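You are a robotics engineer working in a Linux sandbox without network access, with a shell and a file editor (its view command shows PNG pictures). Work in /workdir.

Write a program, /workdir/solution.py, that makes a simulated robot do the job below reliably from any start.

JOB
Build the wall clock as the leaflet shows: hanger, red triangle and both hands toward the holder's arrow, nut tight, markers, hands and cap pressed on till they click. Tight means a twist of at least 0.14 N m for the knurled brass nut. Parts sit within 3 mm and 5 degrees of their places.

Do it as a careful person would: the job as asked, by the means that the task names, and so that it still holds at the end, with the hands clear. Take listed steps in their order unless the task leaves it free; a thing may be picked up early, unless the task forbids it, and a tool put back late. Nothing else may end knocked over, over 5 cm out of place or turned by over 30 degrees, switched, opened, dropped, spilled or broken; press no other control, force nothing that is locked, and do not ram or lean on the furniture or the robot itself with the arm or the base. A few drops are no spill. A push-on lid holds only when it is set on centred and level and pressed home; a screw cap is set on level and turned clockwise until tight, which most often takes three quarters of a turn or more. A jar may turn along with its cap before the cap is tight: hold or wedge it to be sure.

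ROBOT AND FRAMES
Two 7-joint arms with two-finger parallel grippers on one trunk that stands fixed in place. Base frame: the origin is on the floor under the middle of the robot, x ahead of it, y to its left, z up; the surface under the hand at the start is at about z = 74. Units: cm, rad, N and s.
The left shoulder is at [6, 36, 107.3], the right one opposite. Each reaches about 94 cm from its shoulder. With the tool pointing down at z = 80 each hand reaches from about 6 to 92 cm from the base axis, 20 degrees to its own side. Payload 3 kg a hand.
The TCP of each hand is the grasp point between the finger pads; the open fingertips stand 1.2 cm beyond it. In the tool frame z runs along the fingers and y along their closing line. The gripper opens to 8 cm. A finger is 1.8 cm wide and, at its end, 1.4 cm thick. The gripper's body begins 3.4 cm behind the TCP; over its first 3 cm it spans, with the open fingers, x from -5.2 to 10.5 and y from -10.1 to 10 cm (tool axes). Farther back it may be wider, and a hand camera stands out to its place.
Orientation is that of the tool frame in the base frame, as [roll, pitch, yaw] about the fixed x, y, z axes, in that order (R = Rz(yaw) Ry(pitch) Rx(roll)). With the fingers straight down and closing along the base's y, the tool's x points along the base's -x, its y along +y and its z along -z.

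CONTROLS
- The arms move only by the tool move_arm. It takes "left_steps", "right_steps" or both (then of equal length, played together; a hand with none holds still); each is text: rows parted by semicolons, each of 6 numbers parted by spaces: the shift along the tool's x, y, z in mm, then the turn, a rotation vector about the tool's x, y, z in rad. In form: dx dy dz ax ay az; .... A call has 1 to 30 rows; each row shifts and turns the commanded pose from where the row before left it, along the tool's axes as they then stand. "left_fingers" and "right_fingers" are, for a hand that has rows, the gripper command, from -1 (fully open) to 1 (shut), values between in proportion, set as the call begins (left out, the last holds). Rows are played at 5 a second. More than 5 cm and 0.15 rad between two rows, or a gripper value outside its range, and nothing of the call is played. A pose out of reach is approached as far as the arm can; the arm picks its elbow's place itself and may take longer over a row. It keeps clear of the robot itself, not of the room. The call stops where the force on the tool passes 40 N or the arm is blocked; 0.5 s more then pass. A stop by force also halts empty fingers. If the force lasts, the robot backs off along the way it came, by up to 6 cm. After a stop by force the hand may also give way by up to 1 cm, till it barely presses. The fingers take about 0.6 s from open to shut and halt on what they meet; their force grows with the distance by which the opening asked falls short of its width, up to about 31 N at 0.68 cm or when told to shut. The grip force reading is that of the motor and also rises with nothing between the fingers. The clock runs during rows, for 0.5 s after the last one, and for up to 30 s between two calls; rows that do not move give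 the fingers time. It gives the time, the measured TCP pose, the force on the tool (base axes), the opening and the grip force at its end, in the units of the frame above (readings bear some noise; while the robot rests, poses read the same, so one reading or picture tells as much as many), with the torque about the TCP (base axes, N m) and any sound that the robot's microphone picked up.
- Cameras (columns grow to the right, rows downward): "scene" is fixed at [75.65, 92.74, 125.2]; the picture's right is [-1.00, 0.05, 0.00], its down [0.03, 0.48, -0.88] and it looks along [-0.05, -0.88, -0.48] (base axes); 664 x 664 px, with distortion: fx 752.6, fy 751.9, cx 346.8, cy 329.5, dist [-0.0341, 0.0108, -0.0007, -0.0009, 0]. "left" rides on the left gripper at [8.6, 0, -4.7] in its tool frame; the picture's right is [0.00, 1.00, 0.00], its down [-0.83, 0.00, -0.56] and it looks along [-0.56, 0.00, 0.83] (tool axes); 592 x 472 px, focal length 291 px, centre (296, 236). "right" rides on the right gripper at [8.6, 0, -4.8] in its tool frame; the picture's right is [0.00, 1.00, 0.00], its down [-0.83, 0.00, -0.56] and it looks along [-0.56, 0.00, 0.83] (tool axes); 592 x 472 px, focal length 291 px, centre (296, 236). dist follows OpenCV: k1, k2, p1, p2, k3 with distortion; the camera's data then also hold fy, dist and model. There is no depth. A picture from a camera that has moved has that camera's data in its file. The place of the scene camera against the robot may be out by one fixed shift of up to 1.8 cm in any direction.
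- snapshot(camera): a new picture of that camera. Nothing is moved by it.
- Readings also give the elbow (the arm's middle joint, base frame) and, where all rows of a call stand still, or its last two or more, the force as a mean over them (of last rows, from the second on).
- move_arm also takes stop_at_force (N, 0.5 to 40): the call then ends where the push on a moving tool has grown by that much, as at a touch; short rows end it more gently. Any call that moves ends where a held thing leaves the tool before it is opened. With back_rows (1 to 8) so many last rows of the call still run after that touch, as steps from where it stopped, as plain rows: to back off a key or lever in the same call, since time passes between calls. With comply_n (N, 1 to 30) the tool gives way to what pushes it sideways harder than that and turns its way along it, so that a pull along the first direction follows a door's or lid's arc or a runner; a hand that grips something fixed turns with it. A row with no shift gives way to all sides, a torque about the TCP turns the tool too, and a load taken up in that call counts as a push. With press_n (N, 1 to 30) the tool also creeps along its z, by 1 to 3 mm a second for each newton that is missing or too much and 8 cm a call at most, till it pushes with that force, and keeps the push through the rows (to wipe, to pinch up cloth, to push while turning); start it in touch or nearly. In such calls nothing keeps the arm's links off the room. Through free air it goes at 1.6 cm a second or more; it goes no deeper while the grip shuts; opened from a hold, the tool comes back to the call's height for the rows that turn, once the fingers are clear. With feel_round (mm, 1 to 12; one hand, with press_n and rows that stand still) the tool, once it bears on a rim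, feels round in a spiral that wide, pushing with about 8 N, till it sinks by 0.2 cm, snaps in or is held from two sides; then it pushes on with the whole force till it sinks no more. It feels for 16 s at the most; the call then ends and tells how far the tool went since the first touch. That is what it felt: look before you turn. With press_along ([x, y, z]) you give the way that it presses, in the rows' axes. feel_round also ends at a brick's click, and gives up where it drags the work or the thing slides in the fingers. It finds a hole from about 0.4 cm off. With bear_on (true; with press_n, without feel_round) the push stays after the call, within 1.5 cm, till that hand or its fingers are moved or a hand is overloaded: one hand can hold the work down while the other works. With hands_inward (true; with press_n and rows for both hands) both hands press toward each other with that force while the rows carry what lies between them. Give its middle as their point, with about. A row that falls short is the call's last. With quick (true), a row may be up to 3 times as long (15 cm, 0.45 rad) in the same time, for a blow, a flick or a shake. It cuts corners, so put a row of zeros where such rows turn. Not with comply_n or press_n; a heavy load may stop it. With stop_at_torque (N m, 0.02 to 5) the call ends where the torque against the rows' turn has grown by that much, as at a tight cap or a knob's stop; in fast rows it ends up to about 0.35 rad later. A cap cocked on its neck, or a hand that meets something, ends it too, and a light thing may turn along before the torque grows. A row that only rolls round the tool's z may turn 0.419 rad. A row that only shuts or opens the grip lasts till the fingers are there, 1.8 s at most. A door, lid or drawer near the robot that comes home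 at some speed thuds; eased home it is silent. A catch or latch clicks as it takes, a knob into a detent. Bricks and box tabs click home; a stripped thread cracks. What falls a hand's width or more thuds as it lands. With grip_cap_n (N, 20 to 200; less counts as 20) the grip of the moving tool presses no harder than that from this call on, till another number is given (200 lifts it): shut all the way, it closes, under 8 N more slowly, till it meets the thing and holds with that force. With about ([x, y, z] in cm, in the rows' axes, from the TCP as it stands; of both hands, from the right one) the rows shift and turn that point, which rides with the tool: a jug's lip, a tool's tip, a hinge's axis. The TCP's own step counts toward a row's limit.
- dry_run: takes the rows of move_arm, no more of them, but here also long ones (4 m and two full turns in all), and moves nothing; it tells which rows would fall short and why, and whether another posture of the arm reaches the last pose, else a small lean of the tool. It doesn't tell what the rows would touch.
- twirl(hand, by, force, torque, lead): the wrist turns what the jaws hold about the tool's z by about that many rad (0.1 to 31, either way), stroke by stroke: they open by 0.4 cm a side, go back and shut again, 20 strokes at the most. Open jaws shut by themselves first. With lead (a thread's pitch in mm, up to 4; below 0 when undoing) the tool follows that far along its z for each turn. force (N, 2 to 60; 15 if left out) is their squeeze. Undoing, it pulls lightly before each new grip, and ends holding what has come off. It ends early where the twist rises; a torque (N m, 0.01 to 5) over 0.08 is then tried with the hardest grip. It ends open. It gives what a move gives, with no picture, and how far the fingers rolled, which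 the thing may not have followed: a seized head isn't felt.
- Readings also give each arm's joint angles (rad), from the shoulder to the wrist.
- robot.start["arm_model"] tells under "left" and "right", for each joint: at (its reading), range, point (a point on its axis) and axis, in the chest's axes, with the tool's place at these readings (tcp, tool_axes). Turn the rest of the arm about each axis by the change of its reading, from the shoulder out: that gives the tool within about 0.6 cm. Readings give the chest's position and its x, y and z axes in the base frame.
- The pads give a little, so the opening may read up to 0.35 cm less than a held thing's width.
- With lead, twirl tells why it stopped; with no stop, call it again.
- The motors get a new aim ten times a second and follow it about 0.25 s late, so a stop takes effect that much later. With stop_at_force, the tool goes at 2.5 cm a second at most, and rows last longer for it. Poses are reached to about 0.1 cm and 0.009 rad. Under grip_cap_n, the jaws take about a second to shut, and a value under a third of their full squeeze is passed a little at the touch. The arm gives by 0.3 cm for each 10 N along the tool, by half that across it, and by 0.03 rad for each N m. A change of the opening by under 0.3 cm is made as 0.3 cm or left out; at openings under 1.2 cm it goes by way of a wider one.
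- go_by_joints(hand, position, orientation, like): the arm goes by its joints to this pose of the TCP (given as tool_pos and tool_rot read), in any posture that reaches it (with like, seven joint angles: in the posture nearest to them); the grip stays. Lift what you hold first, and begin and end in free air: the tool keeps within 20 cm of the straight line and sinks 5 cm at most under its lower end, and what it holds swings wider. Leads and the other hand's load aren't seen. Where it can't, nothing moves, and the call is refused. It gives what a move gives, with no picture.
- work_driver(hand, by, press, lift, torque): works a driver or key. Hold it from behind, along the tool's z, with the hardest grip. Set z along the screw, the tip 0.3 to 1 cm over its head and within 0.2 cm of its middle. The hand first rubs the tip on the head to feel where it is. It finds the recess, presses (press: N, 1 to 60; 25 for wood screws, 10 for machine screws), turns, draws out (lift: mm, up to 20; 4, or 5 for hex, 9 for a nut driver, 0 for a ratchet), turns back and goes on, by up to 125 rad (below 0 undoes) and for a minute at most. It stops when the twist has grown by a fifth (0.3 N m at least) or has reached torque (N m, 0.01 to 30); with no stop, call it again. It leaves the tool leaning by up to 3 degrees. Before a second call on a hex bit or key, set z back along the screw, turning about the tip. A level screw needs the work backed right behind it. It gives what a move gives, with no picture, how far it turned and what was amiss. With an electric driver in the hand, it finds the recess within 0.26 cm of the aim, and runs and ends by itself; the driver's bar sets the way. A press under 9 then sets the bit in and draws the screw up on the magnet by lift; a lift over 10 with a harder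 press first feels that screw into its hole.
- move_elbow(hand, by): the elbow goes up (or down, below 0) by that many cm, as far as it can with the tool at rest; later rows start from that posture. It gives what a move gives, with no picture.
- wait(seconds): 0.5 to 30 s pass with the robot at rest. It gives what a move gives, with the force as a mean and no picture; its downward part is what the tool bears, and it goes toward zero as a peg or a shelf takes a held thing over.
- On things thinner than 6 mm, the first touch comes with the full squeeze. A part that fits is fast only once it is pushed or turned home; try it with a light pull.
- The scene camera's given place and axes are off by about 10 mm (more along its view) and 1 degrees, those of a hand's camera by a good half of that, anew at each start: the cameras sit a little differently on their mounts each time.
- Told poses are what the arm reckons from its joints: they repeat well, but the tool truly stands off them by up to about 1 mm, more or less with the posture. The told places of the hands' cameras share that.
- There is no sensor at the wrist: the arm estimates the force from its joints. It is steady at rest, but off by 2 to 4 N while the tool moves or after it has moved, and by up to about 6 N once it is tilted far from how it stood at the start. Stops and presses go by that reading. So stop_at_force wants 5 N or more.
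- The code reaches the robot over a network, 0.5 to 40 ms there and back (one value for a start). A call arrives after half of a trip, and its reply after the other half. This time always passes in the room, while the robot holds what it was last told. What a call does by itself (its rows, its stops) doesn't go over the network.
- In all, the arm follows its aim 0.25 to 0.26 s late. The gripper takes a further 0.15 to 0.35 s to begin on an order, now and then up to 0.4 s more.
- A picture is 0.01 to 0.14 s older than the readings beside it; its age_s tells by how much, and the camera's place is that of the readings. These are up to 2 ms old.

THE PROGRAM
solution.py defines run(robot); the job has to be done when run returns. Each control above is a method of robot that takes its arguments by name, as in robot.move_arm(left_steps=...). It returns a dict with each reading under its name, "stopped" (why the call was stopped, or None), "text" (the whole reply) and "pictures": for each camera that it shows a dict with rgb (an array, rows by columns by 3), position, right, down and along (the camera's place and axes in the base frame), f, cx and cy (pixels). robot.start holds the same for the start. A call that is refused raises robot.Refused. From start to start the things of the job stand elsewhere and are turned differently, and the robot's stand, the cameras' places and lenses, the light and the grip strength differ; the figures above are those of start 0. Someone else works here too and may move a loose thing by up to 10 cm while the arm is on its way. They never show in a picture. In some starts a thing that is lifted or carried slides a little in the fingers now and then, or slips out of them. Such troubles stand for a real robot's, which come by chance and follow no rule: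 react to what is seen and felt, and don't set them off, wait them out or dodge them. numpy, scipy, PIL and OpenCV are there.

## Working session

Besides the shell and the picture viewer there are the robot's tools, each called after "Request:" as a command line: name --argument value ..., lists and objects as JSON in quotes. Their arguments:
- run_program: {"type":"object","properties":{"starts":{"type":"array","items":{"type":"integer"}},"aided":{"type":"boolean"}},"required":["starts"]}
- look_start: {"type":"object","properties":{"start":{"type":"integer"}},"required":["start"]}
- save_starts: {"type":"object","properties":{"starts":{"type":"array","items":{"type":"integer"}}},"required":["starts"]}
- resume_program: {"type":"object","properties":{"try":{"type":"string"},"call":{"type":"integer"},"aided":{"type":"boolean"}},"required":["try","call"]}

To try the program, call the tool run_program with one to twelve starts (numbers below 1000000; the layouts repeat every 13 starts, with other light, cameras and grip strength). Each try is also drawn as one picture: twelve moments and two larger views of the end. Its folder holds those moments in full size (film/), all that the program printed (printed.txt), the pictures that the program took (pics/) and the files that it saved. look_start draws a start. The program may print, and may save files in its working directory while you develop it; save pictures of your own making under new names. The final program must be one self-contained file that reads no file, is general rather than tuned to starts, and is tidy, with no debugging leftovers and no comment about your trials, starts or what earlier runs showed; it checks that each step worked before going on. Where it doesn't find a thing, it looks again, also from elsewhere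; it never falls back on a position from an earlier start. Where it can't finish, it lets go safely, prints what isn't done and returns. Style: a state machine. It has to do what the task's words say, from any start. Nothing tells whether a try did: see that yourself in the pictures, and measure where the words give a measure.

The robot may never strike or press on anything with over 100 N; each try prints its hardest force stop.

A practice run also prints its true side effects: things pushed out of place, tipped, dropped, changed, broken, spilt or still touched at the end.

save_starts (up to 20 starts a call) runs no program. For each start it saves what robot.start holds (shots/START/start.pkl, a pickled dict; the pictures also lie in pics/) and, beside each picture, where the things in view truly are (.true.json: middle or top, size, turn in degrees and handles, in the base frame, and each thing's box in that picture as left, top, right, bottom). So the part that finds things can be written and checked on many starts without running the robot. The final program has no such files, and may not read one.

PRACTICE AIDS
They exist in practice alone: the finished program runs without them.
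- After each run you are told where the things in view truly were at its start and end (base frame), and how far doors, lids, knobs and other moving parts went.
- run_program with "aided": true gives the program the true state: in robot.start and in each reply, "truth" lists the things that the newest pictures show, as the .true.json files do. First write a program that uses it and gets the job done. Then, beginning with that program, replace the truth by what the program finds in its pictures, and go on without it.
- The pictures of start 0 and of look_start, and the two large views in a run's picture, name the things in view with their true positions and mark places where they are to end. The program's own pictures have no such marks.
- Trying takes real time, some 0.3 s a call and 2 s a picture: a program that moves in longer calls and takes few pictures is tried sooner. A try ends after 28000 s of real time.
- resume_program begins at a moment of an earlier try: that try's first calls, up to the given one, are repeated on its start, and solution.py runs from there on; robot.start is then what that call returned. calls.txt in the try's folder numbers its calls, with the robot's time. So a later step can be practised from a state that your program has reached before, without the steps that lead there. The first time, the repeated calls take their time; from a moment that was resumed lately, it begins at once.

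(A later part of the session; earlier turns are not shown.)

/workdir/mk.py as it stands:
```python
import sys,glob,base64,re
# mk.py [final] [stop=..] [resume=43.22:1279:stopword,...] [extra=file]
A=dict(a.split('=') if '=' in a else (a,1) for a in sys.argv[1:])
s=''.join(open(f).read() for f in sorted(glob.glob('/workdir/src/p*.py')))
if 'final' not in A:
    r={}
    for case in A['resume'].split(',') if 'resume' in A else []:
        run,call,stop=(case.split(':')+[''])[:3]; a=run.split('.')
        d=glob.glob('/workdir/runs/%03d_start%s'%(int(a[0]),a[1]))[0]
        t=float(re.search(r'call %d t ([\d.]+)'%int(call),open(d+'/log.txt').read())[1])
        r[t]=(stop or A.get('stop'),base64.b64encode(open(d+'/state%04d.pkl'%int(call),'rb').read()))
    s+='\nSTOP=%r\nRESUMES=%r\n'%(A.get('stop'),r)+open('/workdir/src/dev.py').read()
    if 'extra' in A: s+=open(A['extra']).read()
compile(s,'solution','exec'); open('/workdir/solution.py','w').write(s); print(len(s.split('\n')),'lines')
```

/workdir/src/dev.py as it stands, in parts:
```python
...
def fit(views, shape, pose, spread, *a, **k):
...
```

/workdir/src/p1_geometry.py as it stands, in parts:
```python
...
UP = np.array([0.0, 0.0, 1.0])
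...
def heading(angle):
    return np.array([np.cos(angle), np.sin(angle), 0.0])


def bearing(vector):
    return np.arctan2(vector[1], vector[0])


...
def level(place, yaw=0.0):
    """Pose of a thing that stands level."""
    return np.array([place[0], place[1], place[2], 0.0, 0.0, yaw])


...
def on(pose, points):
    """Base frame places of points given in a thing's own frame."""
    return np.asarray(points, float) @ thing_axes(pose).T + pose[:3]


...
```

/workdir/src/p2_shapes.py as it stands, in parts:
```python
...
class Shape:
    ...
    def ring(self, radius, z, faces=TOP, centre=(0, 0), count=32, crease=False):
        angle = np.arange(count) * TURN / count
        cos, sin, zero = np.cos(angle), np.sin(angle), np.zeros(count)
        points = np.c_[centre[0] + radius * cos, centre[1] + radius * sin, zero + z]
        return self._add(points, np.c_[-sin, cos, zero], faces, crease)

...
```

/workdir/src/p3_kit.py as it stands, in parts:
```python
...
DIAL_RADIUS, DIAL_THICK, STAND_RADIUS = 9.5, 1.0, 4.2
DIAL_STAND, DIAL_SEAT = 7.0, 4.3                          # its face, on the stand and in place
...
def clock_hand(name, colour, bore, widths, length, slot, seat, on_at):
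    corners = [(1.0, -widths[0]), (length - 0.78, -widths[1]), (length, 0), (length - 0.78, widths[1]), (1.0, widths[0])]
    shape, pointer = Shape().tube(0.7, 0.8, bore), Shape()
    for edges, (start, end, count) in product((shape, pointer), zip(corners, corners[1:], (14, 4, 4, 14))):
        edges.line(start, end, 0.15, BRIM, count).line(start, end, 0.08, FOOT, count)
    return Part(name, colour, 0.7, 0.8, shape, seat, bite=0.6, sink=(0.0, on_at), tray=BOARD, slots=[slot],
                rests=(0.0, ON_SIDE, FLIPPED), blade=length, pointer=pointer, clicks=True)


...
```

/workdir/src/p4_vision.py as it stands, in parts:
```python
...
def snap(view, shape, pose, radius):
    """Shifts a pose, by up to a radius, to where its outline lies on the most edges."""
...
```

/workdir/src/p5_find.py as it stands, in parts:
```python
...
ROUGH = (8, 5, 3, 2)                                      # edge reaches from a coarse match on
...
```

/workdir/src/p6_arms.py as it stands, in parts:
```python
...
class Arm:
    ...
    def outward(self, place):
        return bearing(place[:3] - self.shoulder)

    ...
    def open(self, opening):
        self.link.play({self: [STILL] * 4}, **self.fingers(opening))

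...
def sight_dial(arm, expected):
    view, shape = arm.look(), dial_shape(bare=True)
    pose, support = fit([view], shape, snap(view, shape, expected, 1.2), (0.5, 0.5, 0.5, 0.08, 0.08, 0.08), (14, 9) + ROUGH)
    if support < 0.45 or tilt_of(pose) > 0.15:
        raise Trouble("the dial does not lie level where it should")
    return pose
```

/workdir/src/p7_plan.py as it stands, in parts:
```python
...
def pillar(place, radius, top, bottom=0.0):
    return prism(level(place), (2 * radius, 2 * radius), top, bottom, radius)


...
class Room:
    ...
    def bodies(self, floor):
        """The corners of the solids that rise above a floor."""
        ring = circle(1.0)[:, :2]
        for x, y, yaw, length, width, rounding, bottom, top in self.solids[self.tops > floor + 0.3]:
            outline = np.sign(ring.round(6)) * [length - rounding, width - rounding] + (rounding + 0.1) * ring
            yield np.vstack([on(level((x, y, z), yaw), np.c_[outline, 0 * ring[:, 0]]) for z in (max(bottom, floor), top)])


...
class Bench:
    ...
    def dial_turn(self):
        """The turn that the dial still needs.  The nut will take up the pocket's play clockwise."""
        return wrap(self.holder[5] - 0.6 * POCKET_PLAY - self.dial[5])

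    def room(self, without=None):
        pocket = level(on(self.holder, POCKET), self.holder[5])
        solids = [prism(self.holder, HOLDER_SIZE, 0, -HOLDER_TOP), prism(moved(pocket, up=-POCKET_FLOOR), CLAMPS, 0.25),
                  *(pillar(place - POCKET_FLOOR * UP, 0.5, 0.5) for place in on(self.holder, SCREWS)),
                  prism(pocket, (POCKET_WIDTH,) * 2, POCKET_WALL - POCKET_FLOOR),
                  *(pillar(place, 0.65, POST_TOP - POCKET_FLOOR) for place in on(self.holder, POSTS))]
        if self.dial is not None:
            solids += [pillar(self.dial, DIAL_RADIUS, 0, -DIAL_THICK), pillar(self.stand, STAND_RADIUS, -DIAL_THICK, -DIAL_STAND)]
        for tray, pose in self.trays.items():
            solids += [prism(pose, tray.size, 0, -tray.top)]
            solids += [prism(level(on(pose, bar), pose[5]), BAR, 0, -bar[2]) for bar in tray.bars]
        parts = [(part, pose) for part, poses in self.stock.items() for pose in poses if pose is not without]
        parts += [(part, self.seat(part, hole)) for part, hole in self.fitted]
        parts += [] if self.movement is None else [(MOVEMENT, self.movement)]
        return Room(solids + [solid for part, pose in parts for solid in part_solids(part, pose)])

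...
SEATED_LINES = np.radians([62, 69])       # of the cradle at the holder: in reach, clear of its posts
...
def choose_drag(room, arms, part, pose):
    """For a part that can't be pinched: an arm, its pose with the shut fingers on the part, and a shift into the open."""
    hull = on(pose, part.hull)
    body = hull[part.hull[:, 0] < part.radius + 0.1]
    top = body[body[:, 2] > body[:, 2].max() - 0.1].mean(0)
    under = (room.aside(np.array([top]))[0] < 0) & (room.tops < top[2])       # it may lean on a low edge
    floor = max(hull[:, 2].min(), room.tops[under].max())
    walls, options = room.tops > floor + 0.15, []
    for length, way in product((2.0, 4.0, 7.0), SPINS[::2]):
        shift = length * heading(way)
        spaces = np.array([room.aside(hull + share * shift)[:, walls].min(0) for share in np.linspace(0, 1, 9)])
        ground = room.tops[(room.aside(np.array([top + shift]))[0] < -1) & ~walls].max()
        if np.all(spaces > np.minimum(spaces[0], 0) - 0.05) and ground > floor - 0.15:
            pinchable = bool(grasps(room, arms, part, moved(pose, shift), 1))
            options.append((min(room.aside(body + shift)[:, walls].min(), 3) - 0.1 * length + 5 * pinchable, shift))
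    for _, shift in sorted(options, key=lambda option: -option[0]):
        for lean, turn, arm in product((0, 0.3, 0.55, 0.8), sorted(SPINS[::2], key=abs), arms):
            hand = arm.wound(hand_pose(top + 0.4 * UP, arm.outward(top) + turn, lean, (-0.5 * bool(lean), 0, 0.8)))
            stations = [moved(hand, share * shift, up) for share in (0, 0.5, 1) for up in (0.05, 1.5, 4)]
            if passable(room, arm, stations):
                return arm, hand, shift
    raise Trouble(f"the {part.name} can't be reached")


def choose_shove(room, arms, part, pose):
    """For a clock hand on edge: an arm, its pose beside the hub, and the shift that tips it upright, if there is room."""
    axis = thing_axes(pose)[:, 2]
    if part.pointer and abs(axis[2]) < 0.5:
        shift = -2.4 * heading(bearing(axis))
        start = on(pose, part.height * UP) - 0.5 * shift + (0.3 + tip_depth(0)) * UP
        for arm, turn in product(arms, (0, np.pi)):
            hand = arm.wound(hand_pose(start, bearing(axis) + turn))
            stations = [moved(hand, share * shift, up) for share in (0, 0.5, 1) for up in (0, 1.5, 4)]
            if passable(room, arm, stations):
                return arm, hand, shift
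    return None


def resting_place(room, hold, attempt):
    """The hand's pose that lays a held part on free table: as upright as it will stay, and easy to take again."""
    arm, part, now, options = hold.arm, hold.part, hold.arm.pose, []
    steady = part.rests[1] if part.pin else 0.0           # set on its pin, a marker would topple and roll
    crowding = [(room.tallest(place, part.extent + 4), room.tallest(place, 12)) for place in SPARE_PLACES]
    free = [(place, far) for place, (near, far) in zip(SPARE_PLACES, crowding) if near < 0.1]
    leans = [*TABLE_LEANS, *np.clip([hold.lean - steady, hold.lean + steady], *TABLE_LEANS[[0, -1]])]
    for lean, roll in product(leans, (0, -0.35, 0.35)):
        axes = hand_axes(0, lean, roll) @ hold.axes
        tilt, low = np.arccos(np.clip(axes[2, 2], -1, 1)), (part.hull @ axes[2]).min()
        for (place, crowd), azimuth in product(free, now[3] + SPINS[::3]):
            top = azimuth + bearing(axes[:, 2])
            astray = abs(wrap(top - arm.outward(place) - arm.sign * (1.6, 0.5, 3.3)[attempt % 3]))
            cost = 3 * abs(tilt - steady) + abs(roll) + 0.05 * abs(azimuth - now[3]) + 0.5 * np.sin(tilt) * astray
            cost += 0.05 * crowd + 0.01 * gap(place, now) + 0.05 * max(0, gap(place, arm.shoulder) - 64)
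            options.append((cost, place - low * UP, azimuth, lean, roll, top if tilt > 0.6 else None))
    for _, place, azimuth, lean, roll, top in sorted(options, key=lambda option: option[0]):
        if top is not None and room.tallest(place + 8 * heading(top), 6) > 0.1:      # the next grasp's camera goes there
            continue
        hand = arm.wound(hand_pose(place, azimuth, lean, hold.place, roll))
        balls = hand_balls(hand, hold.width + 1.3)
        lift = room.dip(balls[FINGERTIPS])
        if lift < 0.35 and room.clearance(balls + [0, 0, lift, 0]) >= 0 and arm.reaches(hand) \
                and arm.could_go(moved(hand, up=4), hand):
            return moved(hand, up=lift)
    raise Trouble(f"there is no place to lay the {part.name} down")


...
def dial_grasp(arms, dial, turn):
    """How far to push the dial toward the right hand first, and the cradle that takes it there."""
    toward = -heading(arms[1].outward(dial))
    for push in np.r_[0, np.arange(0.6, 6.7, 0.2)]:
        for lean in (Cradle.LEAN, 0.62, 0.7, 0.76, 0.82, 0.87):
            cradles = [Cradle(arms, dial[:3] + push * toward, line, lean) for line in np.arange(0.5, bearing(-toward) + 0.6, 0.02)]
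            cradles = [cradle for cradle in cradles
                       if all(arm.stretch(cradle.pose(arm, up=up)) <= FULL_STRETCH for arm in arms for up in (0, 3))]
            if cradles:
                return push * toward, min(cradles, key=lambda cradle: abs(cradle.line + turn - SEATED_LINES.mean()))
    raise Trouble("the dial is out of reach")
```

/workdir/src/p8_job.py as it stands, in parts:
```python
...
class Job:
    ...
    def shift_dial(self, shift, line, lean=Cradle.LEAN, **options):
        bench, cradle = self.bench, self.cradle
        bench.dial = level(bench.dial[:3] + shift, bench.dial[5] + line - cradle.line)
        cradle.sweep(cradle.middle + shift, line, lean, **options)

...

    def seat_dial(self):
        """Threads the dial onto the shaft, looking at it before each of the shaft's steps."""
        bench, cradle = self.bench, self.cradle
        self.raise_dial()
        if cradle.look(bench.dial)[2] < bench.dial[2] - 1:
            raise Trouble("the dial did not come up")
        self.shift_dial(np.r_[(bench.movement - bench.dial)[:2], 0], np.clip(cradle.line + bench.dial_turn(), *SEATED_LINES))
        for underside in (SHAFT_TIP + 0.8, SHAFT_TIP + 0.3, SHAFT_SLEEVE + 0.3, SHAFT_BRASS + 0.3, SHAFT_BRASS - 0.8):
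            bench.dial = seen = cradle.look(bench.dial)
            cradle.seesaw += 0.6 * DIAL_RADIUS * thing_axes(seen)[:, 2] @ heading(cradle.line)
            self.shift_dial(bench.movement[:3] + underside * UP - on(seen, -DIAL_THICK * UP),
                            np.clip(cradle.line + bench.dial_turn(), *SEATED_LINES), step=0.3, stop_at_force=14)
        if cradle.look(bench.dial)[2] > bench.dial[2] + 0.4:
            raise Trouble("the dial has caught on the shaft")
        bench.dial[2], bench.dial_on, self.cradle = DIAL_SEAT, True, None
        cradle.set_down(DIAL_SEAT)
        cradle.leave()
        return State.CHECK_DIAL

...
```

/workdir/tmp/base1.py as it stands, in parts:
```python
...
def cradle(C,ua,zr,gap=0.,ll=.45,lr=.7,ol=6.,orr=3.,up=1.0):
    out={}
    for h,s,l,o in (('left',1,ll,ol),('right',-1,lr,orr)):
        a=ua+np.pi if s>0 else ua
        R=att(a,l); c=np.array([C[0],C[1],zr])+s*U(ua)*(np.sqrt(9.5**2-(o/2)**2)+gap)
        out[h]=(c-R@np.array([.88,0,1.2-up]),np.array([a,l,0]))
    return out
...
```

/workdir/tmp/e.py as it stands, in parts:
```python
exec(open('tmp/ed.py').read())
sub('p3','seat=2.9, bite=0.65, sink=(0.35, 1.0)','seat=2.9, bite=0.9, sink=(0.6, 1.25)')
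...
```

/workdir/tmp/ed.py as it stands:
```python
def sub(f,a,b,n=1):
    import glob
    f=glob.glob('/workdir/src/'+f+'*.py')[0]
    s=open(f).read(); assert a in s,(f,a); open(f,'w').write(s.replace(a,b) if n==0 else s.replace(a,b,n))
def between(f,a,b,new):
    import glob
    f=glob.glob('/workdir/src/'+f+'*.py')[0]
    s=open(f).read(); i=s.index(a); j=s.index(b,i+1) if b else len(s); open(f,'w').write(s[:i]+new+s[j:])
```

```bash
cd /workdir && cat src/p4*.py | tail -n +92; cat src/p5*.py
```

```text
        return self.eye + ray * (z - self.eye[2]) / ray[2]

    def middle(self, z):
        """The middle of what a view straight down shows beyond the fingers, at a height."""
        return self.cast(self.centre - [0, 50], z)

    def scale(self, place):
        """Pixels per cm at a place."""
        return self.focal / max((place[:3] - self.eye) @ self.axes[:, 2], 1.0)

    def sample(self, pixels, image=None):
        pixels = np.asarray(pixels, np.float32)
        return cv2.remap(self.rgb if image is None else image, pixels, None, cv2.INTER_LINEAR)

    def sees(self, pixels):
        return self.sample(pixels[None], self.free)[0] > 0 if len(pixels) else np.zeros(0, bool)

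    def share(self, points, colour):
        """How much the points that are in view are of a colour."""
        pixels = self.project(np.asarray(points))
        pixels = pixels[self.sees(pixels)]
        return float(likeness(self.sample(pixels[None]), colour).mean()) if len(pixels) else 0.0

    def across(self, points, tangents):
        """Pixels of edge points, and the picture's directions across the edges."""
        pixels = self.project(points)
        along = self.project(points + 0.01 * tangents) - pixels
        normals = np.c_[-along[:, 1], along[:, 0]]
        return pixels, normals / np.maximum(np.linalg.norm(normals, axis=1, keepdims=True), 1e-9)

    def edges(self, pixels, normals, reach, tint=None):
        """The strongest edge within reach of each pixel, and whether there is one."""
        steps = np.arange(-reach - 2, reach + 2.01, 0.5)
        along = np.c_[normals[:, 1], -normals[:, 0]][:, None]
        line = pixels[:, None] + steps[None, :, None] * normals[:, None]
        profile = sum(self.sample(line + k * along) for k in (-0.8, 0, 0.8)) / 3
        slope = 2 * gaussian_filter1d(profile, 1.5, axis=1, order=1)
        strength = np.linalg.norm(slope, axis=2) if tint is None else -slope @ np.array(tint)
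        best = np.argmax(strength[:, 4:-4], 1) + 4
        before, peak, after = (strength[np.arange(len(best)), best + k] for k in (-1, 0, 1))
        bend = np.minimum(before - 2 * peak + after, -1e-9)
        found = (peak >= before) & (peak >= after) & (peak > 0.025)
        offset = steps[best] + 0.25 * np.clip((before - after) / bend, -1, 1)
        return pixels + offset[:, None] * normals, found


def visible_outline(view, shape, pose):
    """A shape's edge points that the view shows: in its frame, as pixels, and their normals."""
    axes = thing_axes(pose)
    points, tangents = shape.outline((view.eye - pose[:3]) @ axes)
    pixels, normals = view.across(points @ axes.T + pose[:3], tangents @ axes.T)
    seen = view.sees(pixels)
    return points[seen], pixels[seen], normals[seen]


def level_grid(middle, span, cell):
    grid = np.arange(-span, span + 1) * cell
    return np.dstack([*np.meshgrid(middle[0] + grid, middle[1] + grid), np.full((len(grid),) * 2, middle[2])])


def match(view, colour, patch, near, radius, yaws=(0.0,), cell=0.25, rim=0.75):
    """Where a level patch of a colour, set off from what is round it, fits best.

    Returns the pose and a score from 0 (no contrast) to 1.
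    """
    half = int((np.linalg.norm(patch, axis=1).max() + rim) / cell) + 1
    plane = level_grid(near, int(radius / cell) + half, cell)
    pixels = view.project(plane)
    plan = likeness(view.sample(pixels), colour) * view.sample(pixels, view.free)
    brush = cv2.getStructuringElement(cv2.MORPH_ELLIPSE, (2 * round(rim / cell) + 1,) * 2)
    best = (level(near), -1.0)
    for yaw in yaws:
        inside = np.zeros((2 * half + 1,) * 2, np.float32)
        corners = np.array(patch)[:, :2] @ rotation(0, 0, yaw)[:2, :2].T / cell + half
        cv2.fillPoly(inside, [np.round(16 * corners).astype(np.int32)], 1.0, shift=4)
        around = cv2.dilate(inside, brush) - inside
        scores = cv2.matchTemplate(plan, inside / inside.sum() - around / around.sum(), cv2.TM_CCORR)
        _, score, _, (column, row) = cv2.minMaxLoc(scores)
        if score > best[1]:
            best = (level(plane[row + half, column + half], yaw), score)
    return best


def slopes(rgb, blur):
    """How steeply the colour changes along each of eight directions."""
    dy, dx = np.gradient(cv2.GaussianBlur(rgb, (0, 0), blur), axis=(0, 1))
    return np.array([np.linalg.norm(dx * np.cos(a) + dy * np.sin(a), axis=2) for a in np.arange(8) * np.pi / 8])


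def paler(rgb, width):
    """How much each pixel belongs to a narrow thing that is paler than its ground, from 0 to 1."""
    pale = cv2.GaussianBlur(rgb.min(2), (0, 0), 0.8) + 0.02
    ground = cv2.morphologyEx(pale, cv2.MORPH_OPEN, np.ones((width, width), np.uint8))
    return np.clip((pale / ground - 1.1) / 0.15, 0, 1)


class Plan:
    """A view laid on a level plane, for trying a part's outline at all shifts at once."""

    def __init__(self, view, part, middle, reach, cell, extent):
        self.eye, self.part, self.middle, self.cell, self.extent = view.eye, part, middle, cell, extent
        self.margin = int((1.5 * extent + 1.5) / cell)
        pixels = view.project(level_grid(middle, reach + self.margin, cell))
        rgb, free = view.sample(pixels), view.sample(pixels, view.free).astype(np.float32)
        sharp = slopes(rgb, 0.8)
        edges = np.clip(1.6 * (sharp - np.maximum(np.roll(sharp, 4, 0), slopes(rgb, 2.5))) / (sharp + 0.012), 0, 1)
        colour = likeness(rgb, part.colour) * (paler(rgb, int(2.5 / cell)) if part.colour == "white" else 1)
        maps = np.array([*(edges * free), colour * free, free], np.float32)
        self.maps = sliding_window_view(maps, (2 * reach + 1,) * 2, axis=(1, 2))

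    def laid(self, points):
        share = (self.middle[2] - self.eye[2]) / (points[:, 2:] - self.eye[2])
        return (self.eye + share * (points - self.eye) - self.middle)[:, :2] / self.cell + self.margin

    def means(self, layers, spots, groups):
        """For each group of spots, and each shift, the mean of a map under them."""
        columns, rows = np.clip(np.round(spots).astype(int), 0, 2 * self.margin).T
        total, seen = (np.tensordot(groups.astype(np.float32), self.maps[k, rows, columns], 1) for k in (layers, -1))
        return total / np.maximum(seen, 0.7 * groups.sum(1, dtype=np.float32)[:, None, None])

    def scores(self, pose):
        """The colour and the edges of all directions have to fit; one straight edge is no sign."""
        points, tangents = self.part.shape.outline((self.eye - pose[:3]) @ thing_axes(pose))
        near, skin = points[:, 0] <= self.extent, self.part.skin[self.part.skin[:, 0] <= self.extent]
        spots = self.laid(on(pose, points[near]))
        along = self.laid(on(pose, (points + 0.01 * tangents)[near])) - spots
        across = np.round(np.arctan2(along[:, 0], -along[:, 1]) * 8 / np.pi).astype(int) % 8
        halves = (across - np.arange(0, 8, 2)[:, None]) % 8 < 4
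        edges = self.means(across, spots, halves[halves.sum(1) > 5]).min(0, initial=len(points) > 10)
        colour = self.means(-2, self.laid(on(pose, skin)), np.ones((1, len(skin))))[0]
        return edges * np.minimum(1, 1.4 * colour)


def rank(views, part, poses, radius, extent=None):
    """Shifts each of some poses near each other, by up to a radius, to where its edges and colour fit best.

    What stands out farther than extent is left out.  Returns (pose, score from 0 to 1), the best first.
    """
    middle = np.mean([on(pose, part.skin).mean(0) for pose in poses], 0)
    cell = 1 / min(views[0].scale(middle), 16)
    reach = int(radius / cell) + 1
    plans = [Plan(view, part, middle, reach, cell, extent or part.extent + 0.05) for view in views]
    found = []
    for pose in poses:
        _, score, _, corner = cv2.minMaxLoc(np.mean([plan.scores(pose) for plan in plans], 0))
        found.append((moved(pose, np.r_[(np.array(corner) - reach) * cell, 0]), score))
    return sorted(found, key=lambda candidate: -candidate[1])


def scan(views, part, poses, radius):
    return rank(views, part, poses, radius)[0]


def snap(view, shape, pose, radius):
    """Shifts a pose, by up to a radius, to where its outline lies on the most edges."""
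    _, pixels, normals = visible_outline(view, shape, pose)
    if len(pixels) < 8:
        return pose
    smooth = cv2.GaussianBlur(view.rgb, (0, 0), 0.8)
    reach = max(2, int(radius * view.scale(pose)))
    shifts = np.mgrid[-reach:reach + 1, -reach:reach + 1].reshape(2, -1).T
    shifts = shifts[np.linalg.norm(shifts, axis=1) <= reach]
    spots = pixels[None] + shifts[:, None]
    slope = view.sample(spots + 0.7 * normals, smooth) - view.sample(spots - 0.7 * normals, smooth)
    score = np.sqrt(np.linalg.norm(slope, axis=2)).mean(1)
    return moved(pose, view.cast(view.project(pose[:3]) + shifts[np.argmax(score)], pose[2]) - pose[:3])


def softened(misses, width):
    """Misses shrunk beyond a width, so that stray edges weigh little in a least squares fit."""
    return np.sign(misses) * width * np.sqrt(np.log1p((misses / width) ** 2))


def fit(views, shape, pose, spread, reach=(4, 2.5, 1.5, 1.5)):
    """Lays a shape's outline on the edges in some views.

    spread tells how far each number of the pose may be off (0 holds it).  Returns the pose
    and the share of the outline that was found.
    """
    start, spread = np.array(pose, float), np.array(spread, float)
    loose = spread > 0
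    numbers, support = start.copy(), 0.0
    for pixels_off in reach:
        sightings, expected = [], 0
        for view in views:
            points, pixels, normals = visible_outline(view, shape, numbers)
            if len(points):
                grain = max(1.0, view.scale(start) / 20)      # from close by, half a millimetre counts as a pixel
                edge, found = view.edges(pixels, normals, pixels_off * grain, shape.tint)
                sightings.append((view, points[found], edge[found], normals[found] / grain))
                expected += len(points)
        if sum(len(sighting[1]) for sighting in sightings) < 10:
            return start, 0.0

        def misses(change):
            numbers[loose] = start[loose] + change * spread[loose]
            off = np.concatenate([((view.project(on(numbers, points)) - edge) * normals).sum(1)
                                  for view, points, edge, normals in sightings])
            return np.r_[softened(off, max(0.7, pixels_off / 2.5)), change]

        result = least_squares(misses, (numbers - start)[loose] / spread[loose], xtol=1e-4, ftol=1e-4)
        support = np.count_nonzero(np.abs(misses(result.x)[:-loose.sum()]) < 0.73) / expected
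    return numbers, support


# ----------------------------------------------------------------------------- finding things

HALF_TURN = np.radians(np.arange(-90, 90, 3))
ROUGH = (8, 5, 3, 2)                                      # edge reaches from a coarse match on


def find_board(view, face, near, radius, heights=(0.0,)):
    """A wooden board with its top at the height of near; its yaw is known up to half a turn."""
    pose, score = max((match(view, "wood", face, near[:3] + height * UP, radius, HALF_TURN)
                       for height in heights), key=lambda found: found[1])
    pose, support = fit([view], Shape(WARM).polygon(face, 0, count=20), pose,
                        (1, 1, 0.05 + np.ptp(heights), 0, 0, 0.1), (5, 3, 2))
    return pose if score > 0.7 and support > 0.6 else None


def find_holder(view, near, radius):
    """The holder, with its x along the arrow, in the view of a camera not yet calibrated."""
    pose = find_board(view, HOLDER_FACE, near, radius, heights=(-2, -1, 0, 1, 2))
    if pose is None:
        return None
    for candidate in (pose, pose + [0, 0, 0, 0, 0, np.pi]):
        if view.share(on(candidate, ARROW), "red") > 0.3:
            return level(candidate, wrap(candidate[5]))
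    return None


def find_dial(view, near, radius):
    """The dial without markers, its face at about the height of near."""
    pose, score = match(view, "blue", circle(DIAL_RADIUS), near, radius, rim=1.0)
    if score < 0.3:
        return None
    pose = snap(view, Shape().ring(DIAL_RADIUS, 0, count=90), pose, 2.0)
    rings = np.vstack([HOLES[k] + circle(0.75) for k in GOLD_HOLES])
    triangle = np.array([(4.7, 0.5, 0), (4.7, -0.5, 0), (4.7, 0, 0), (5.2, 0, 0), (5.7, 0, 0)])
    poses = [level(pose, yaw) for yaw in np.radians(np.arange(-180, 180, 1.5))]
    pose = max(poses, key=lambda p: view.share(on(p, rings), "wood") + view.share(on(p, triangle), "red"))
    pose, support = fit([view], dial_shape(bare=True), pose, (1, 1, 1, 0.01, 0.01, 0.1), (2.5, 2, 1.5, 1.5))
    return pose if support > 0.5 and view.share(on(pose, triangle), "red") > 0.2 else None


def find_movement(view, near, radius):
    """Roughly where the movement stands on its foot, at the height of near."""
    pose, score = match(view, "black", MOVEMENT_FACE, near[:3] + 1.6 * UP, radius, HALF_TURN[15:45], 0.15, 0.9)
    pose = snap(view, CASE, moved(pose, up=-1.6), 1.2)
    pose, support = fit([view], CASE, pose, (1, 1, 0.3, 0, 0, 0.3), ROUGH)
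    return pose if score > 0.5 and support > 0.5 else None


def face_hanger(views, pose):
    """Turns the movement's pose by quarter turns till its x points at the hanger."""
    poses = [pose + [0, 0, 0, 0, 0, k * np.pi / 2] for k in range(4)]
    evidence = []
    for candidate in poses:
        seen = []
        for view in views:
            _, pixels, normals = visible_outline(view, HANGER, candidate)
            steps = np.arange(-3, 3.1, 0.5)[None, :, None] * normals[:, None]
            if len(pixels):
                profile = view.sample(pixels[:, None] + steps, cv2.GaussianBlur(view.rgb, (0, 0), 1.0))
                seen.extend(np.linalg.norm(profile[:, 3:] - profile[:, :-3], axis=2).max(1))
        evidence.append(np.percentile(seen, 40) if seen else 0.0)
    runner_up, best = np.argsort(evidence)[-2:]
    return poses[best] if evidence[best] > 1.6 * evidence[runner_up] else None


def find_stock(view, tray, near, radius):
    """A tray's pose, and by kind the poses of the parts that wait in their places on it."""
    pose = find_board(view, rectangle(*tray.size), near, radius)
    if pose is None:
        return None
    ways = []
    for way in (pose, pose + [0, 0, 0, 0, 0, np.pi]):
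        found = {part: [scan([view], part, [level(place, way[5])], 0.4) for place in on(way, part.slots)]
                 for part in SMALL_PARTS if part.tray is tray}
        ways.append((way, {part: [p for p, score in own if score > 0.25] for part, own in found.items()}))
    return max(ways, key=lambda way: sum(map(len, way[1].values())))


def resting_poses(part, place, fine=False):
    """The ways in which a part can lie on level ground, with its middle over a place."""
    spins = np.arange(0, TURN, 0.07 if fine else 0.2)
    poses = [level(place)] if part.pin else []            # with its pin in a hole
    for tilt in part.rests:
        if np.sin(tilt) < 0.1:
            turns = [(spin, 0) for spin in spins] if part.blade else [(0, 0)]
        elif part.body:
            turns = [(way, spin) for way in np.arange(0, TURN, np.pi / 4) for spin in np.arange(24) * TURN / 24]
        else:
            turns = [(way, spin * np.pi / 2) for way in np.arange(0, TURN, np.pi / (24 if fine else 12))
                     for spin in ((1, -1) if part.blade else (0,))]
        for way, spin in turns:
            axes = rotation(0, 0, way) @ rotation(0, tilt, 0) @ rotation(0, 0, spin)
            middle = axes[:, 2] * min(part.height, MOVEMENT_TOP) / 2
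            poses.append(thing_pose(place[:3] - [middle[0], middle[1], (part.hull @ axes[2]).min()], axes))
    return poses


def turned_over(part, pose):
    return thing_pose(on(pose, part.height * UP), thing_axes(pose) @ rotation(FLIPPED, 0, 0))


def swivelled(part, pose, hinge):
    """The poses to which a part may slide between pads that close along a hinge."""
    pinch = on(pose, (part.height - part.bite / 2) * UP)
    tips = [rotation(*angle * hinge) for angle in np.linspace(-0.36, 0.36, 13 if part.body else 7)]
    return [thing_pose(pinch + tip @ (pose[:3] - pinch), tip @ thing_axes(pose) @ rotation(0, 0, turn))
            for tip in tips for turn in np.linspace(-0.6, 0.6, 31)]


def measure(views, part, pose):
    """Measures a part that may have slid.  It tilts only if the edges ask for it; one view can't tell its height."""
    rise, turn = 0.3 * (len(views) > 1), 0.15 * bool(part.blade)
    best, support = fit(views, part.shape, pose, (0.08, 0.08, rise / 3, 0, 0, turn / 3), (3, 2, 1.5))
    margin = 0.1 if gap(best, pose) < 0.15 else 0.0
    starts = [pose, snap(views[0], part.shape, pose, 0.7)]
    if part.blade:
        starts.append(scan(views, part, swivelled(part, pose, hand_axes(*views[0].hand[3:])[:, 1]), 0.5)[0])
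    for start in starts:
        other, share = fit(views, part.shape, start, (0.3, 0.3, rise, 0.15, 0.15, turn), ROUGH)
        if share > support + margin:
            best, support, margin = other, share, 0.0
    return best, support


def points_so(views, part, pose):
    """The share of a clock hand's blade that is seen where a pose has it; its hub alone fits any turn."""
    return fit(views, part.pointer, pose, (0.02, 0.02, 0, 0, 0, 0.005), (1.5,))[1] if part.pointer else 1.0


def find_on_seat(views, part, seat, least=0.45, anyhow=False):
    """A part's pose on its seat; with anyhow also where it has stuck on its way there, or turned far."""
    heights = np.arange(0, part.entry + 0.1, 0.15) if anyhow else part.resting + np.array([0, 0.15, 0.3])
    turns = [0] if not part.blade else np.arange(-31, 32) * 0.1 if anyhow else np.arange(-12, 13) * 0.04
    pose, score = scan(views, part, [seat + [0, 0, height, 0, 0, turn] for height in heights for turn in turns], 0.1)
    pose, support = fit(views, part.shape, pose, (0.05, 0.05, 0.15, 0.05, 0.05, 0.1 * bool(part.blade)))
    return pose if score > 0.2 and support > least and points_so(views, part, pose) > 0.5 else None


def finger_edges(opening):
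    """Points and tangents, in the tool frame, on the edges of the dark finger pads."""
    share = np.linspace(0, 1, 6)[:, None]
    points, tangents = [], []
    for side in (1, -1):
        for start, end in np.array(PAD_EDGES) + [0, opening / 2, 0]:
            points.append((start + share * (end - start)) * [1, side, 1])
            tangents.append(np.tile((end - start) * [side, 1, side], (len(share), 1)))
    return np.vstack(points), np.vstack(tangents)


def calibrate(views, holder, mount):
    """Finds a camera's mount error, and the holder's pose, from the holder's and the pads' edges.

    Returns both, and the share of those edges that they explain.
    """
    numbers, offset = np.r_[mount, holder], np.mean([view.offset for view in views], 0)
    for view in views:
        view.offset = offset
    for holder_reach, pad_reach in ((3, 0), (1.6, 0), (0.8, 0), (0.3, 0), (0.2, 10), (0.2, 5), (0.15, 3), (0.15, 2)):
        sightings, expected = [], 0
        for view in views:
            view.set_mount(numbers)
            points, pixels, normals = visible_outline(view, HOLDER, numbers[6:])
            reach = max(2.0, holder_reach * view.scale(numbers[6:]))
            if len(points):
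                edge, found = view.edges(pixels, normals, reach, WARM)
                sightings.append((view, True, points[found], edge[found], normals[found], reach))
                expected += len(points)
            if pad_reach:
                points, tangents = finger_edges(view.opening)
                points, ahead = view.from_tool(points), view.from_tool(points + tangents)
                pixels, normals = view.across(points, ahead - points)
                edge, found = view.edges(pixels, normals, pad_reach, DARK)
                sightings.append((view, False, points[found], edge[found], normals[found], pad_reach))
                expected += len(points)

        def misses(trial):
            parts = []
            for view, of_holder, points, edge, normals, reach in sightings:
                view.set_mount(trial)
                off = ((view.project(on(trial[6:], points) if of_holder else points) - edge) * normals).sum(1)
                parts.append(softened(off * (0.5 if of_holder else 1.0), max(0.3, reach / 7)))
            return np.concatenate(parts)

        numbers = least_squares(misses, numbers, x_scale=[1, 1, 1, 0.03, 0.03, 0.03] * 2, ftol=1e-5).x
    return numbers[:6], numbers[6:], np.count_nonzero(np.abs(misses(numbers)) < 0.45) / expected
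```

```bash
cd /workdir && python - <<'E'
exec(open('tmp/ed.py').read())
sub('p3','''    corners = [(1.0, -widths[0]), (length - 0.78, -widths[1]), (length, 0), (length - 0.78, widths[1]), (1.0, widths[0])]
''','''    flank = list(zip((1.0, length - 0.78), widths))
    corners = [(x, -y) for x, y in flank] + [(length, 0)] + flank[::-1]
''')
sub('p6','''    pose, support = fit([view], shape, snap(view, shape, expected, 1.2), (0.5, 0.5, 0.5, 0.08, 0.08, 0.08), (14, 9) + ROUGH)
''','''    pose = snap(view, shape, expected, 1.2)
    pose, support = fit([view], shape, pose, (0.5, 0.5, 0.5, 0.08, 0.08, 0.08), (14, 9) + ROUGH)
''')
sub('p7','''            yield np.vstack([on(level((x, y, z), yaw), np.c_[outline, 0 * ring[:, 0]]) for z in (max(bottom, floor), top)])
''','''            corners = np.c_[outline, np.zeros(len(ring))]
            yield np.vstack([on(level((x, y, z), yaw), corners) for z in (max(bottom, floor), top)])
''')
sub('p7','''            solids += [pillar(self.dial, DIAL_RADIUS, 0, -DIAL_THICK), pillar(self.stand, STAND_RADIUS, -DIAL_THICK, -DIAL_STAND)]
''','''            solids += [pillar(self.dial, DIAL_RADIUS, 0, -DIAL_THICK),
                       pillar(self.stand, STAND_RADIUS, -DIAL_THICK, -DIAL_STAND)]
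''')
sub('p7','''"""For a part that can't be pinched: an arm, its pose with the shut fingers on the part, and a shift into the open."""''','''"""For a part that can't be pinched: an arm, its pose with a fingertip on the part, and a shift into the open."""''')
sub('p7','''"""For a clock hand on edge: an arm, its pose beside the hub, and the shift that tips it upright, if there is room."""''','''"""For a clock hand on edge, given room: an arm, its pose beside the hub, and the shift that tips it upright."""''')
sub('p7','''      # the next grasp's camera goes there''','''  # the next grasp's camera goes there''')
sub('p7','''    toward = -heading(arms[1].outward(dial))
    for push''','''    toward = -heading(arms[1].outward(dial))
    lines = np.arange(0.5, bearing(-toward) + 0.6, 0.02)
    for push''')
sub('p7','''for line in np.arange(0.5, bearing(-toward) + 0.6, 0.02)]''','''for line in lines]''')
sub('p8','''        self.shift_dial(np.r_[(bench.movement - bench.dial)[:2], 0], np.clip(cradle.line + bench.dial_turn(), *SEATED_LINES))
''','''        self.shift_dial(np.r_[(bench.movement - bench.dial)[:2], 0], self.seated_line())
''')
sub('p8','''            self.shift_dial(bench.movement[:3] + underside * UP - on(seen, -DIAL_THICK * UP),
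                            np.clip(cradle.line + bench.dial_turn(), *SEATED_LINES), step=0.3, stop_at_force=14)
''','''            shift = bench.movement[:3] + underside * UP - on(seen, -DIAL_THICK * UP)
            self.shift_dial(shift, self.seated_line(), step=0.3, stop_at_force=14)
''')
sub('p8','''    def seat_dial(self):''','''    def seated_line(self):
        """The cradle's line at the holder that turns the triangle as near to the arrow as may be."""
        return np.clip(self.cradle.line + self.bench.dial_turn(), *SEATED_LINES)

    def seat_dial(self):''')
E
awk 'length>120{print FILENAME": "FNR": "length}' src/p*.py; python mk.py && cat src/dev.py | head -150
```

```text
2448 lines


# ============================================================ development harness
import pickle, base64, traceback, sys
np.set_printoptions(precision=2, suppress=True, linewidth=200)
_LOG = open('log.txt', 'w')
_N = {'calls': 0, 'pics': 0, 'truth': None}
_print = print
_SEEN = {}
VERBOSE = False
def HOOK(job, name): return None
def log(*a):
    _LOG.write(' '.join(str(x) for x in a) + '\n'); _LOG.flush()
def print(*a):
    log('PRINT', *a); _print(*[str(x)[:150] for x in a])
def _deg(p): return np.r_[p[:3], np.degrees(p[3:])]
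class _Robot:
    def __init__(s, r): s.r = r; s.start = r.start; s.Refused = r.Refused; s.last = r.start
    def move_arm(s, **k):
        r = s.r.move_arm(**k); _N['calls'] += 1; s.last = r
        o = {a: (np.round(b, 2) if not isinstance(b, str) else b) for a, b in k.items() if not a.endswith('steps') and a != 'press_along'}
        for h in ('left', 'right'):
            if h + '_steps' in k:
                log('   #%d' % _N['calls'], h[0], k[h + '_steps'].count(';') + 1, np.array(r[h + '_tool_pos']) - 74 * UP, 'F', np.array(r[h + '_wrist_force']), 'tz', r[h + '_wrist_torque'][2], 'op', r[h + '_opening'], r[h + '_grasp_force'],
                    *['%s=%s' % (a.replace('_fingers', ''), b) for a, b in o.items()], *(['STOP ' + r['stopped'][:130]] if r['stopped'] else []), *(['HEARD ' + str(r['heard'])] if r.get('heard') else []),
                    *[str(v) for a, v in r.items() if 'first touch' in a], *(['Q', np.round(r[h + '_joint angles'], 1)] if abs(r[h + '_joint angles'][2]) > 1 or 'short' in r['text'] else []), *['SHORT ' + l[:110] for l in r['text'].split('\n') if 'short' in l][:1])
        return r
    def snapshot(s, **k):
        r = s.r.snapshot(**k); _N['calls'] += 1; _N['truth'] = r.get('truth'); return r
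    def __getattr__(s, n):
        def f(**k):
            _N['calls'] += 1
            try: r = getattr(s.r, n)(**k)
            except s.Refused as e: log('   REFUSED', n, str(e)[:200]); raise
            log('   #%d' % _N['calls'], n, r['text'][:170] if n == 'dry_run' else (r['stopped'], k['hand'], np.round(r[k['hand'] + '_joint angles'], 1))); return r
        return f
_follow = Link.follow
def follow(self, paths, *a, **k):
    r = _follow(self, paths, *a, **k)
    if len(paths) == 1 and k.get('step', 9) < 0.9:
        for arm, ps in paths.items(): log('      err', _deg(arm.pose - ps[-1]))
    return r
Link.follow = follow
_look = Arm.look
def look(self):
    v = _look(self); _N['pics'] += 1; v.n = _N['pics']
    d = dict(v.__dict__); d['rgb'] = np.round(v.rgb * v.white).astype(np.uint8); d['truth'] = _N['truth']; d.pop('free')
    ok, d['rgb'] = cv2.imencode('.png', d['rgb'][..., ::-1])
    pickle.dump(d, open('v%03d.pkl' % v.n, 'wb'))
    log('   LOOK v%03d' % v.n, self.side, _deg(v.hand))
    for t in _N['truth'] or []:
        L = _SEEN.setdefault(t['name'], [])
        if not any(np.linalg.norm(np.subtract(c, t['centre'])) < 0.6 for c in L):
            if v.n > 23 or L and 'marker' not in t['name']: log('   MOVED', t['name'], t['centre'], t['yaw'], t['tilt'])
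            L.append(t['centre'])
    return v
Arm.look = look
_fit = fit
_FITS = []
def fit(views, shape, pose, spread, *a, **k):
    p, s = _fit(views, shape, pose, spread, *a, **k)
    who = sys._getframe(1).f_code.co_name
    _FITS.append(([v.n for v in views], who, shape.__dict__, p))
    t = ''
    if _N['truth']:
        T = min(_N['truth'], key=lambda t: gap(t['centre'], p))
        if gap(T['centre'], p) < 1.5: t = 'T %s %s %s %s' % (T['name'].split()[-1], T['centre'], T['yaw'], T['tilt'])
    if who != 'measure':
        log('   FIT', who, [v.n for v in views], _deg(p), 'd', _deg(p - pose), '%.2f' % s, t)
    return p, s
def _T(p):
    if not _N['truth']: return ''
    T = min(_N['truth'], key=lambda t: gap(t['centre'], p))
    return 'T %s %s %s %s' % (T['name'].split()[-1], T['centre'], T['yaw'], T['tilt']) if gap(T['centre'], p) < 2.5 else ''
_measure = measure
def measure(views, part, pose):
    p, s = _measure(views, part, pose); log('   MEAS', [v.n for v in views], _deg(p), 'd', _deg(p - pose), '%.2f' % s, _T(p)); return p, s
_scan = scan
def scan(views, part, poses, radius):
    p, s = _scan(views, part, poses, radius); who = sys._getframe(1).f_code.co_name
    if who != 'find_stock' and (radius < 3 or s > 0.15): log('   SCAN', who, [v.n for v in views], _deg(p), '%.2f' % s, _T(p))
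    return p, s
_choose = choose_grasp
def choose_grasp(room, arms, part, pose, seats, tried):
    import time; t = time.process_time()
    g = _choose(room, arms, part, pose, seats, tried)
    if g is None: log('   GRASP none'); return g
    log('   GRASP', g.hold.arm.side, _deg(g.hand), 'lean after %.2f' % g.hold.lean, 'w', g.hold.width, g.opening, g.way, 'cpu %.1f' % (time.process_time() - t)); return g
_cal = calibrate
def calibrate(*a):
    m, h, s = _cal(*a); log('   CAL', _deg(m), _deg(h), '%.2f' % s); return m, h, s
def _wrap(name):
    f = getattr(Job, name)
    def g(self):
        log('STATE', name, self.step.name, 'call', _N['calls'], 't', self.link.reply['t'])
        r, rep = self.link.robot, self.link.reply
        self.link.robot = None; self.link.reply = {k: v for k, v in rep.items() if k not in ('pictures', 'truth', 'arm_model')}
        import io
        class P(pickle.Pickler):
            def persistent_id(s, o):
                if isinstance(o, (Part, Tray)): return ('part', o.name)
                if isinstance(o, State): return ('state', o.name)
                if isinstance(o, type) and o.__name__ in ('Job', 'Arm', 'Link', 'Hold', 'Step', 'Bench', 'Cradle', 'Grasp'): return ('cls', o.__name__)
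        b = io.BytesIO()
        try:
            P(b).dump((name, dict(_N, truth=None), self)); open('state%04d.pkl' % _N['calls'], 'wb').write(b.getvalue())
        except Exception as e: log('nopickle', e)
        self.link.robot, self.link.reply = r, rep
        if _N['calls'] > 2400: log('PRINT LIMIT'); return State.DONE
        if STOP and STOP in name + ' ' + self.step.name: return State.DONE
        try: return HOOK(self, name) or f(self)
        except (ValueError, cv2.error): log('PRINT Error', traceback.format_exc()); raise
    setattr(Job, name, g)
for _s in State:
    if _s.value not in ('done', 'next_step'): _wrap(_s.value)
def run(robot):
    import io
    r = _Robot(robot)
    try:
        if RESUMES and robot.start['t'] > 1:
            global STOP
            STOP, RESUME = RESUMES[min(RESUMES, key=lambda t: abs(t - robot.start['t']))]
            class U(pickle.Unpickler):
                def persistent_load(s, i):
                    if i[0] == 'part': return [p for p in globals().values() if isinstance(p, (Part, Tray)) and p.name == i[1]][0]
                    return State[i[1]] if i[0] == 'state' else globals()[i[1]]
            name, n, job = U(io.BytesIO(base64.b64decode(RESUME))).load()
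            _N.update(n); fresh = Job(r)
            for k, v in fresh.__dict__.items(): job.__dict__.setdefault(k, v)
            job.link.robot = r; job.run(State(name))
        else: Job(r).run()
    except Exception:
        log(traceback.format_exc()); _print(traceback.format_exc()[-600:])
    pickle.dump(_FITS, open('fits.pkl', 'wb'))
```

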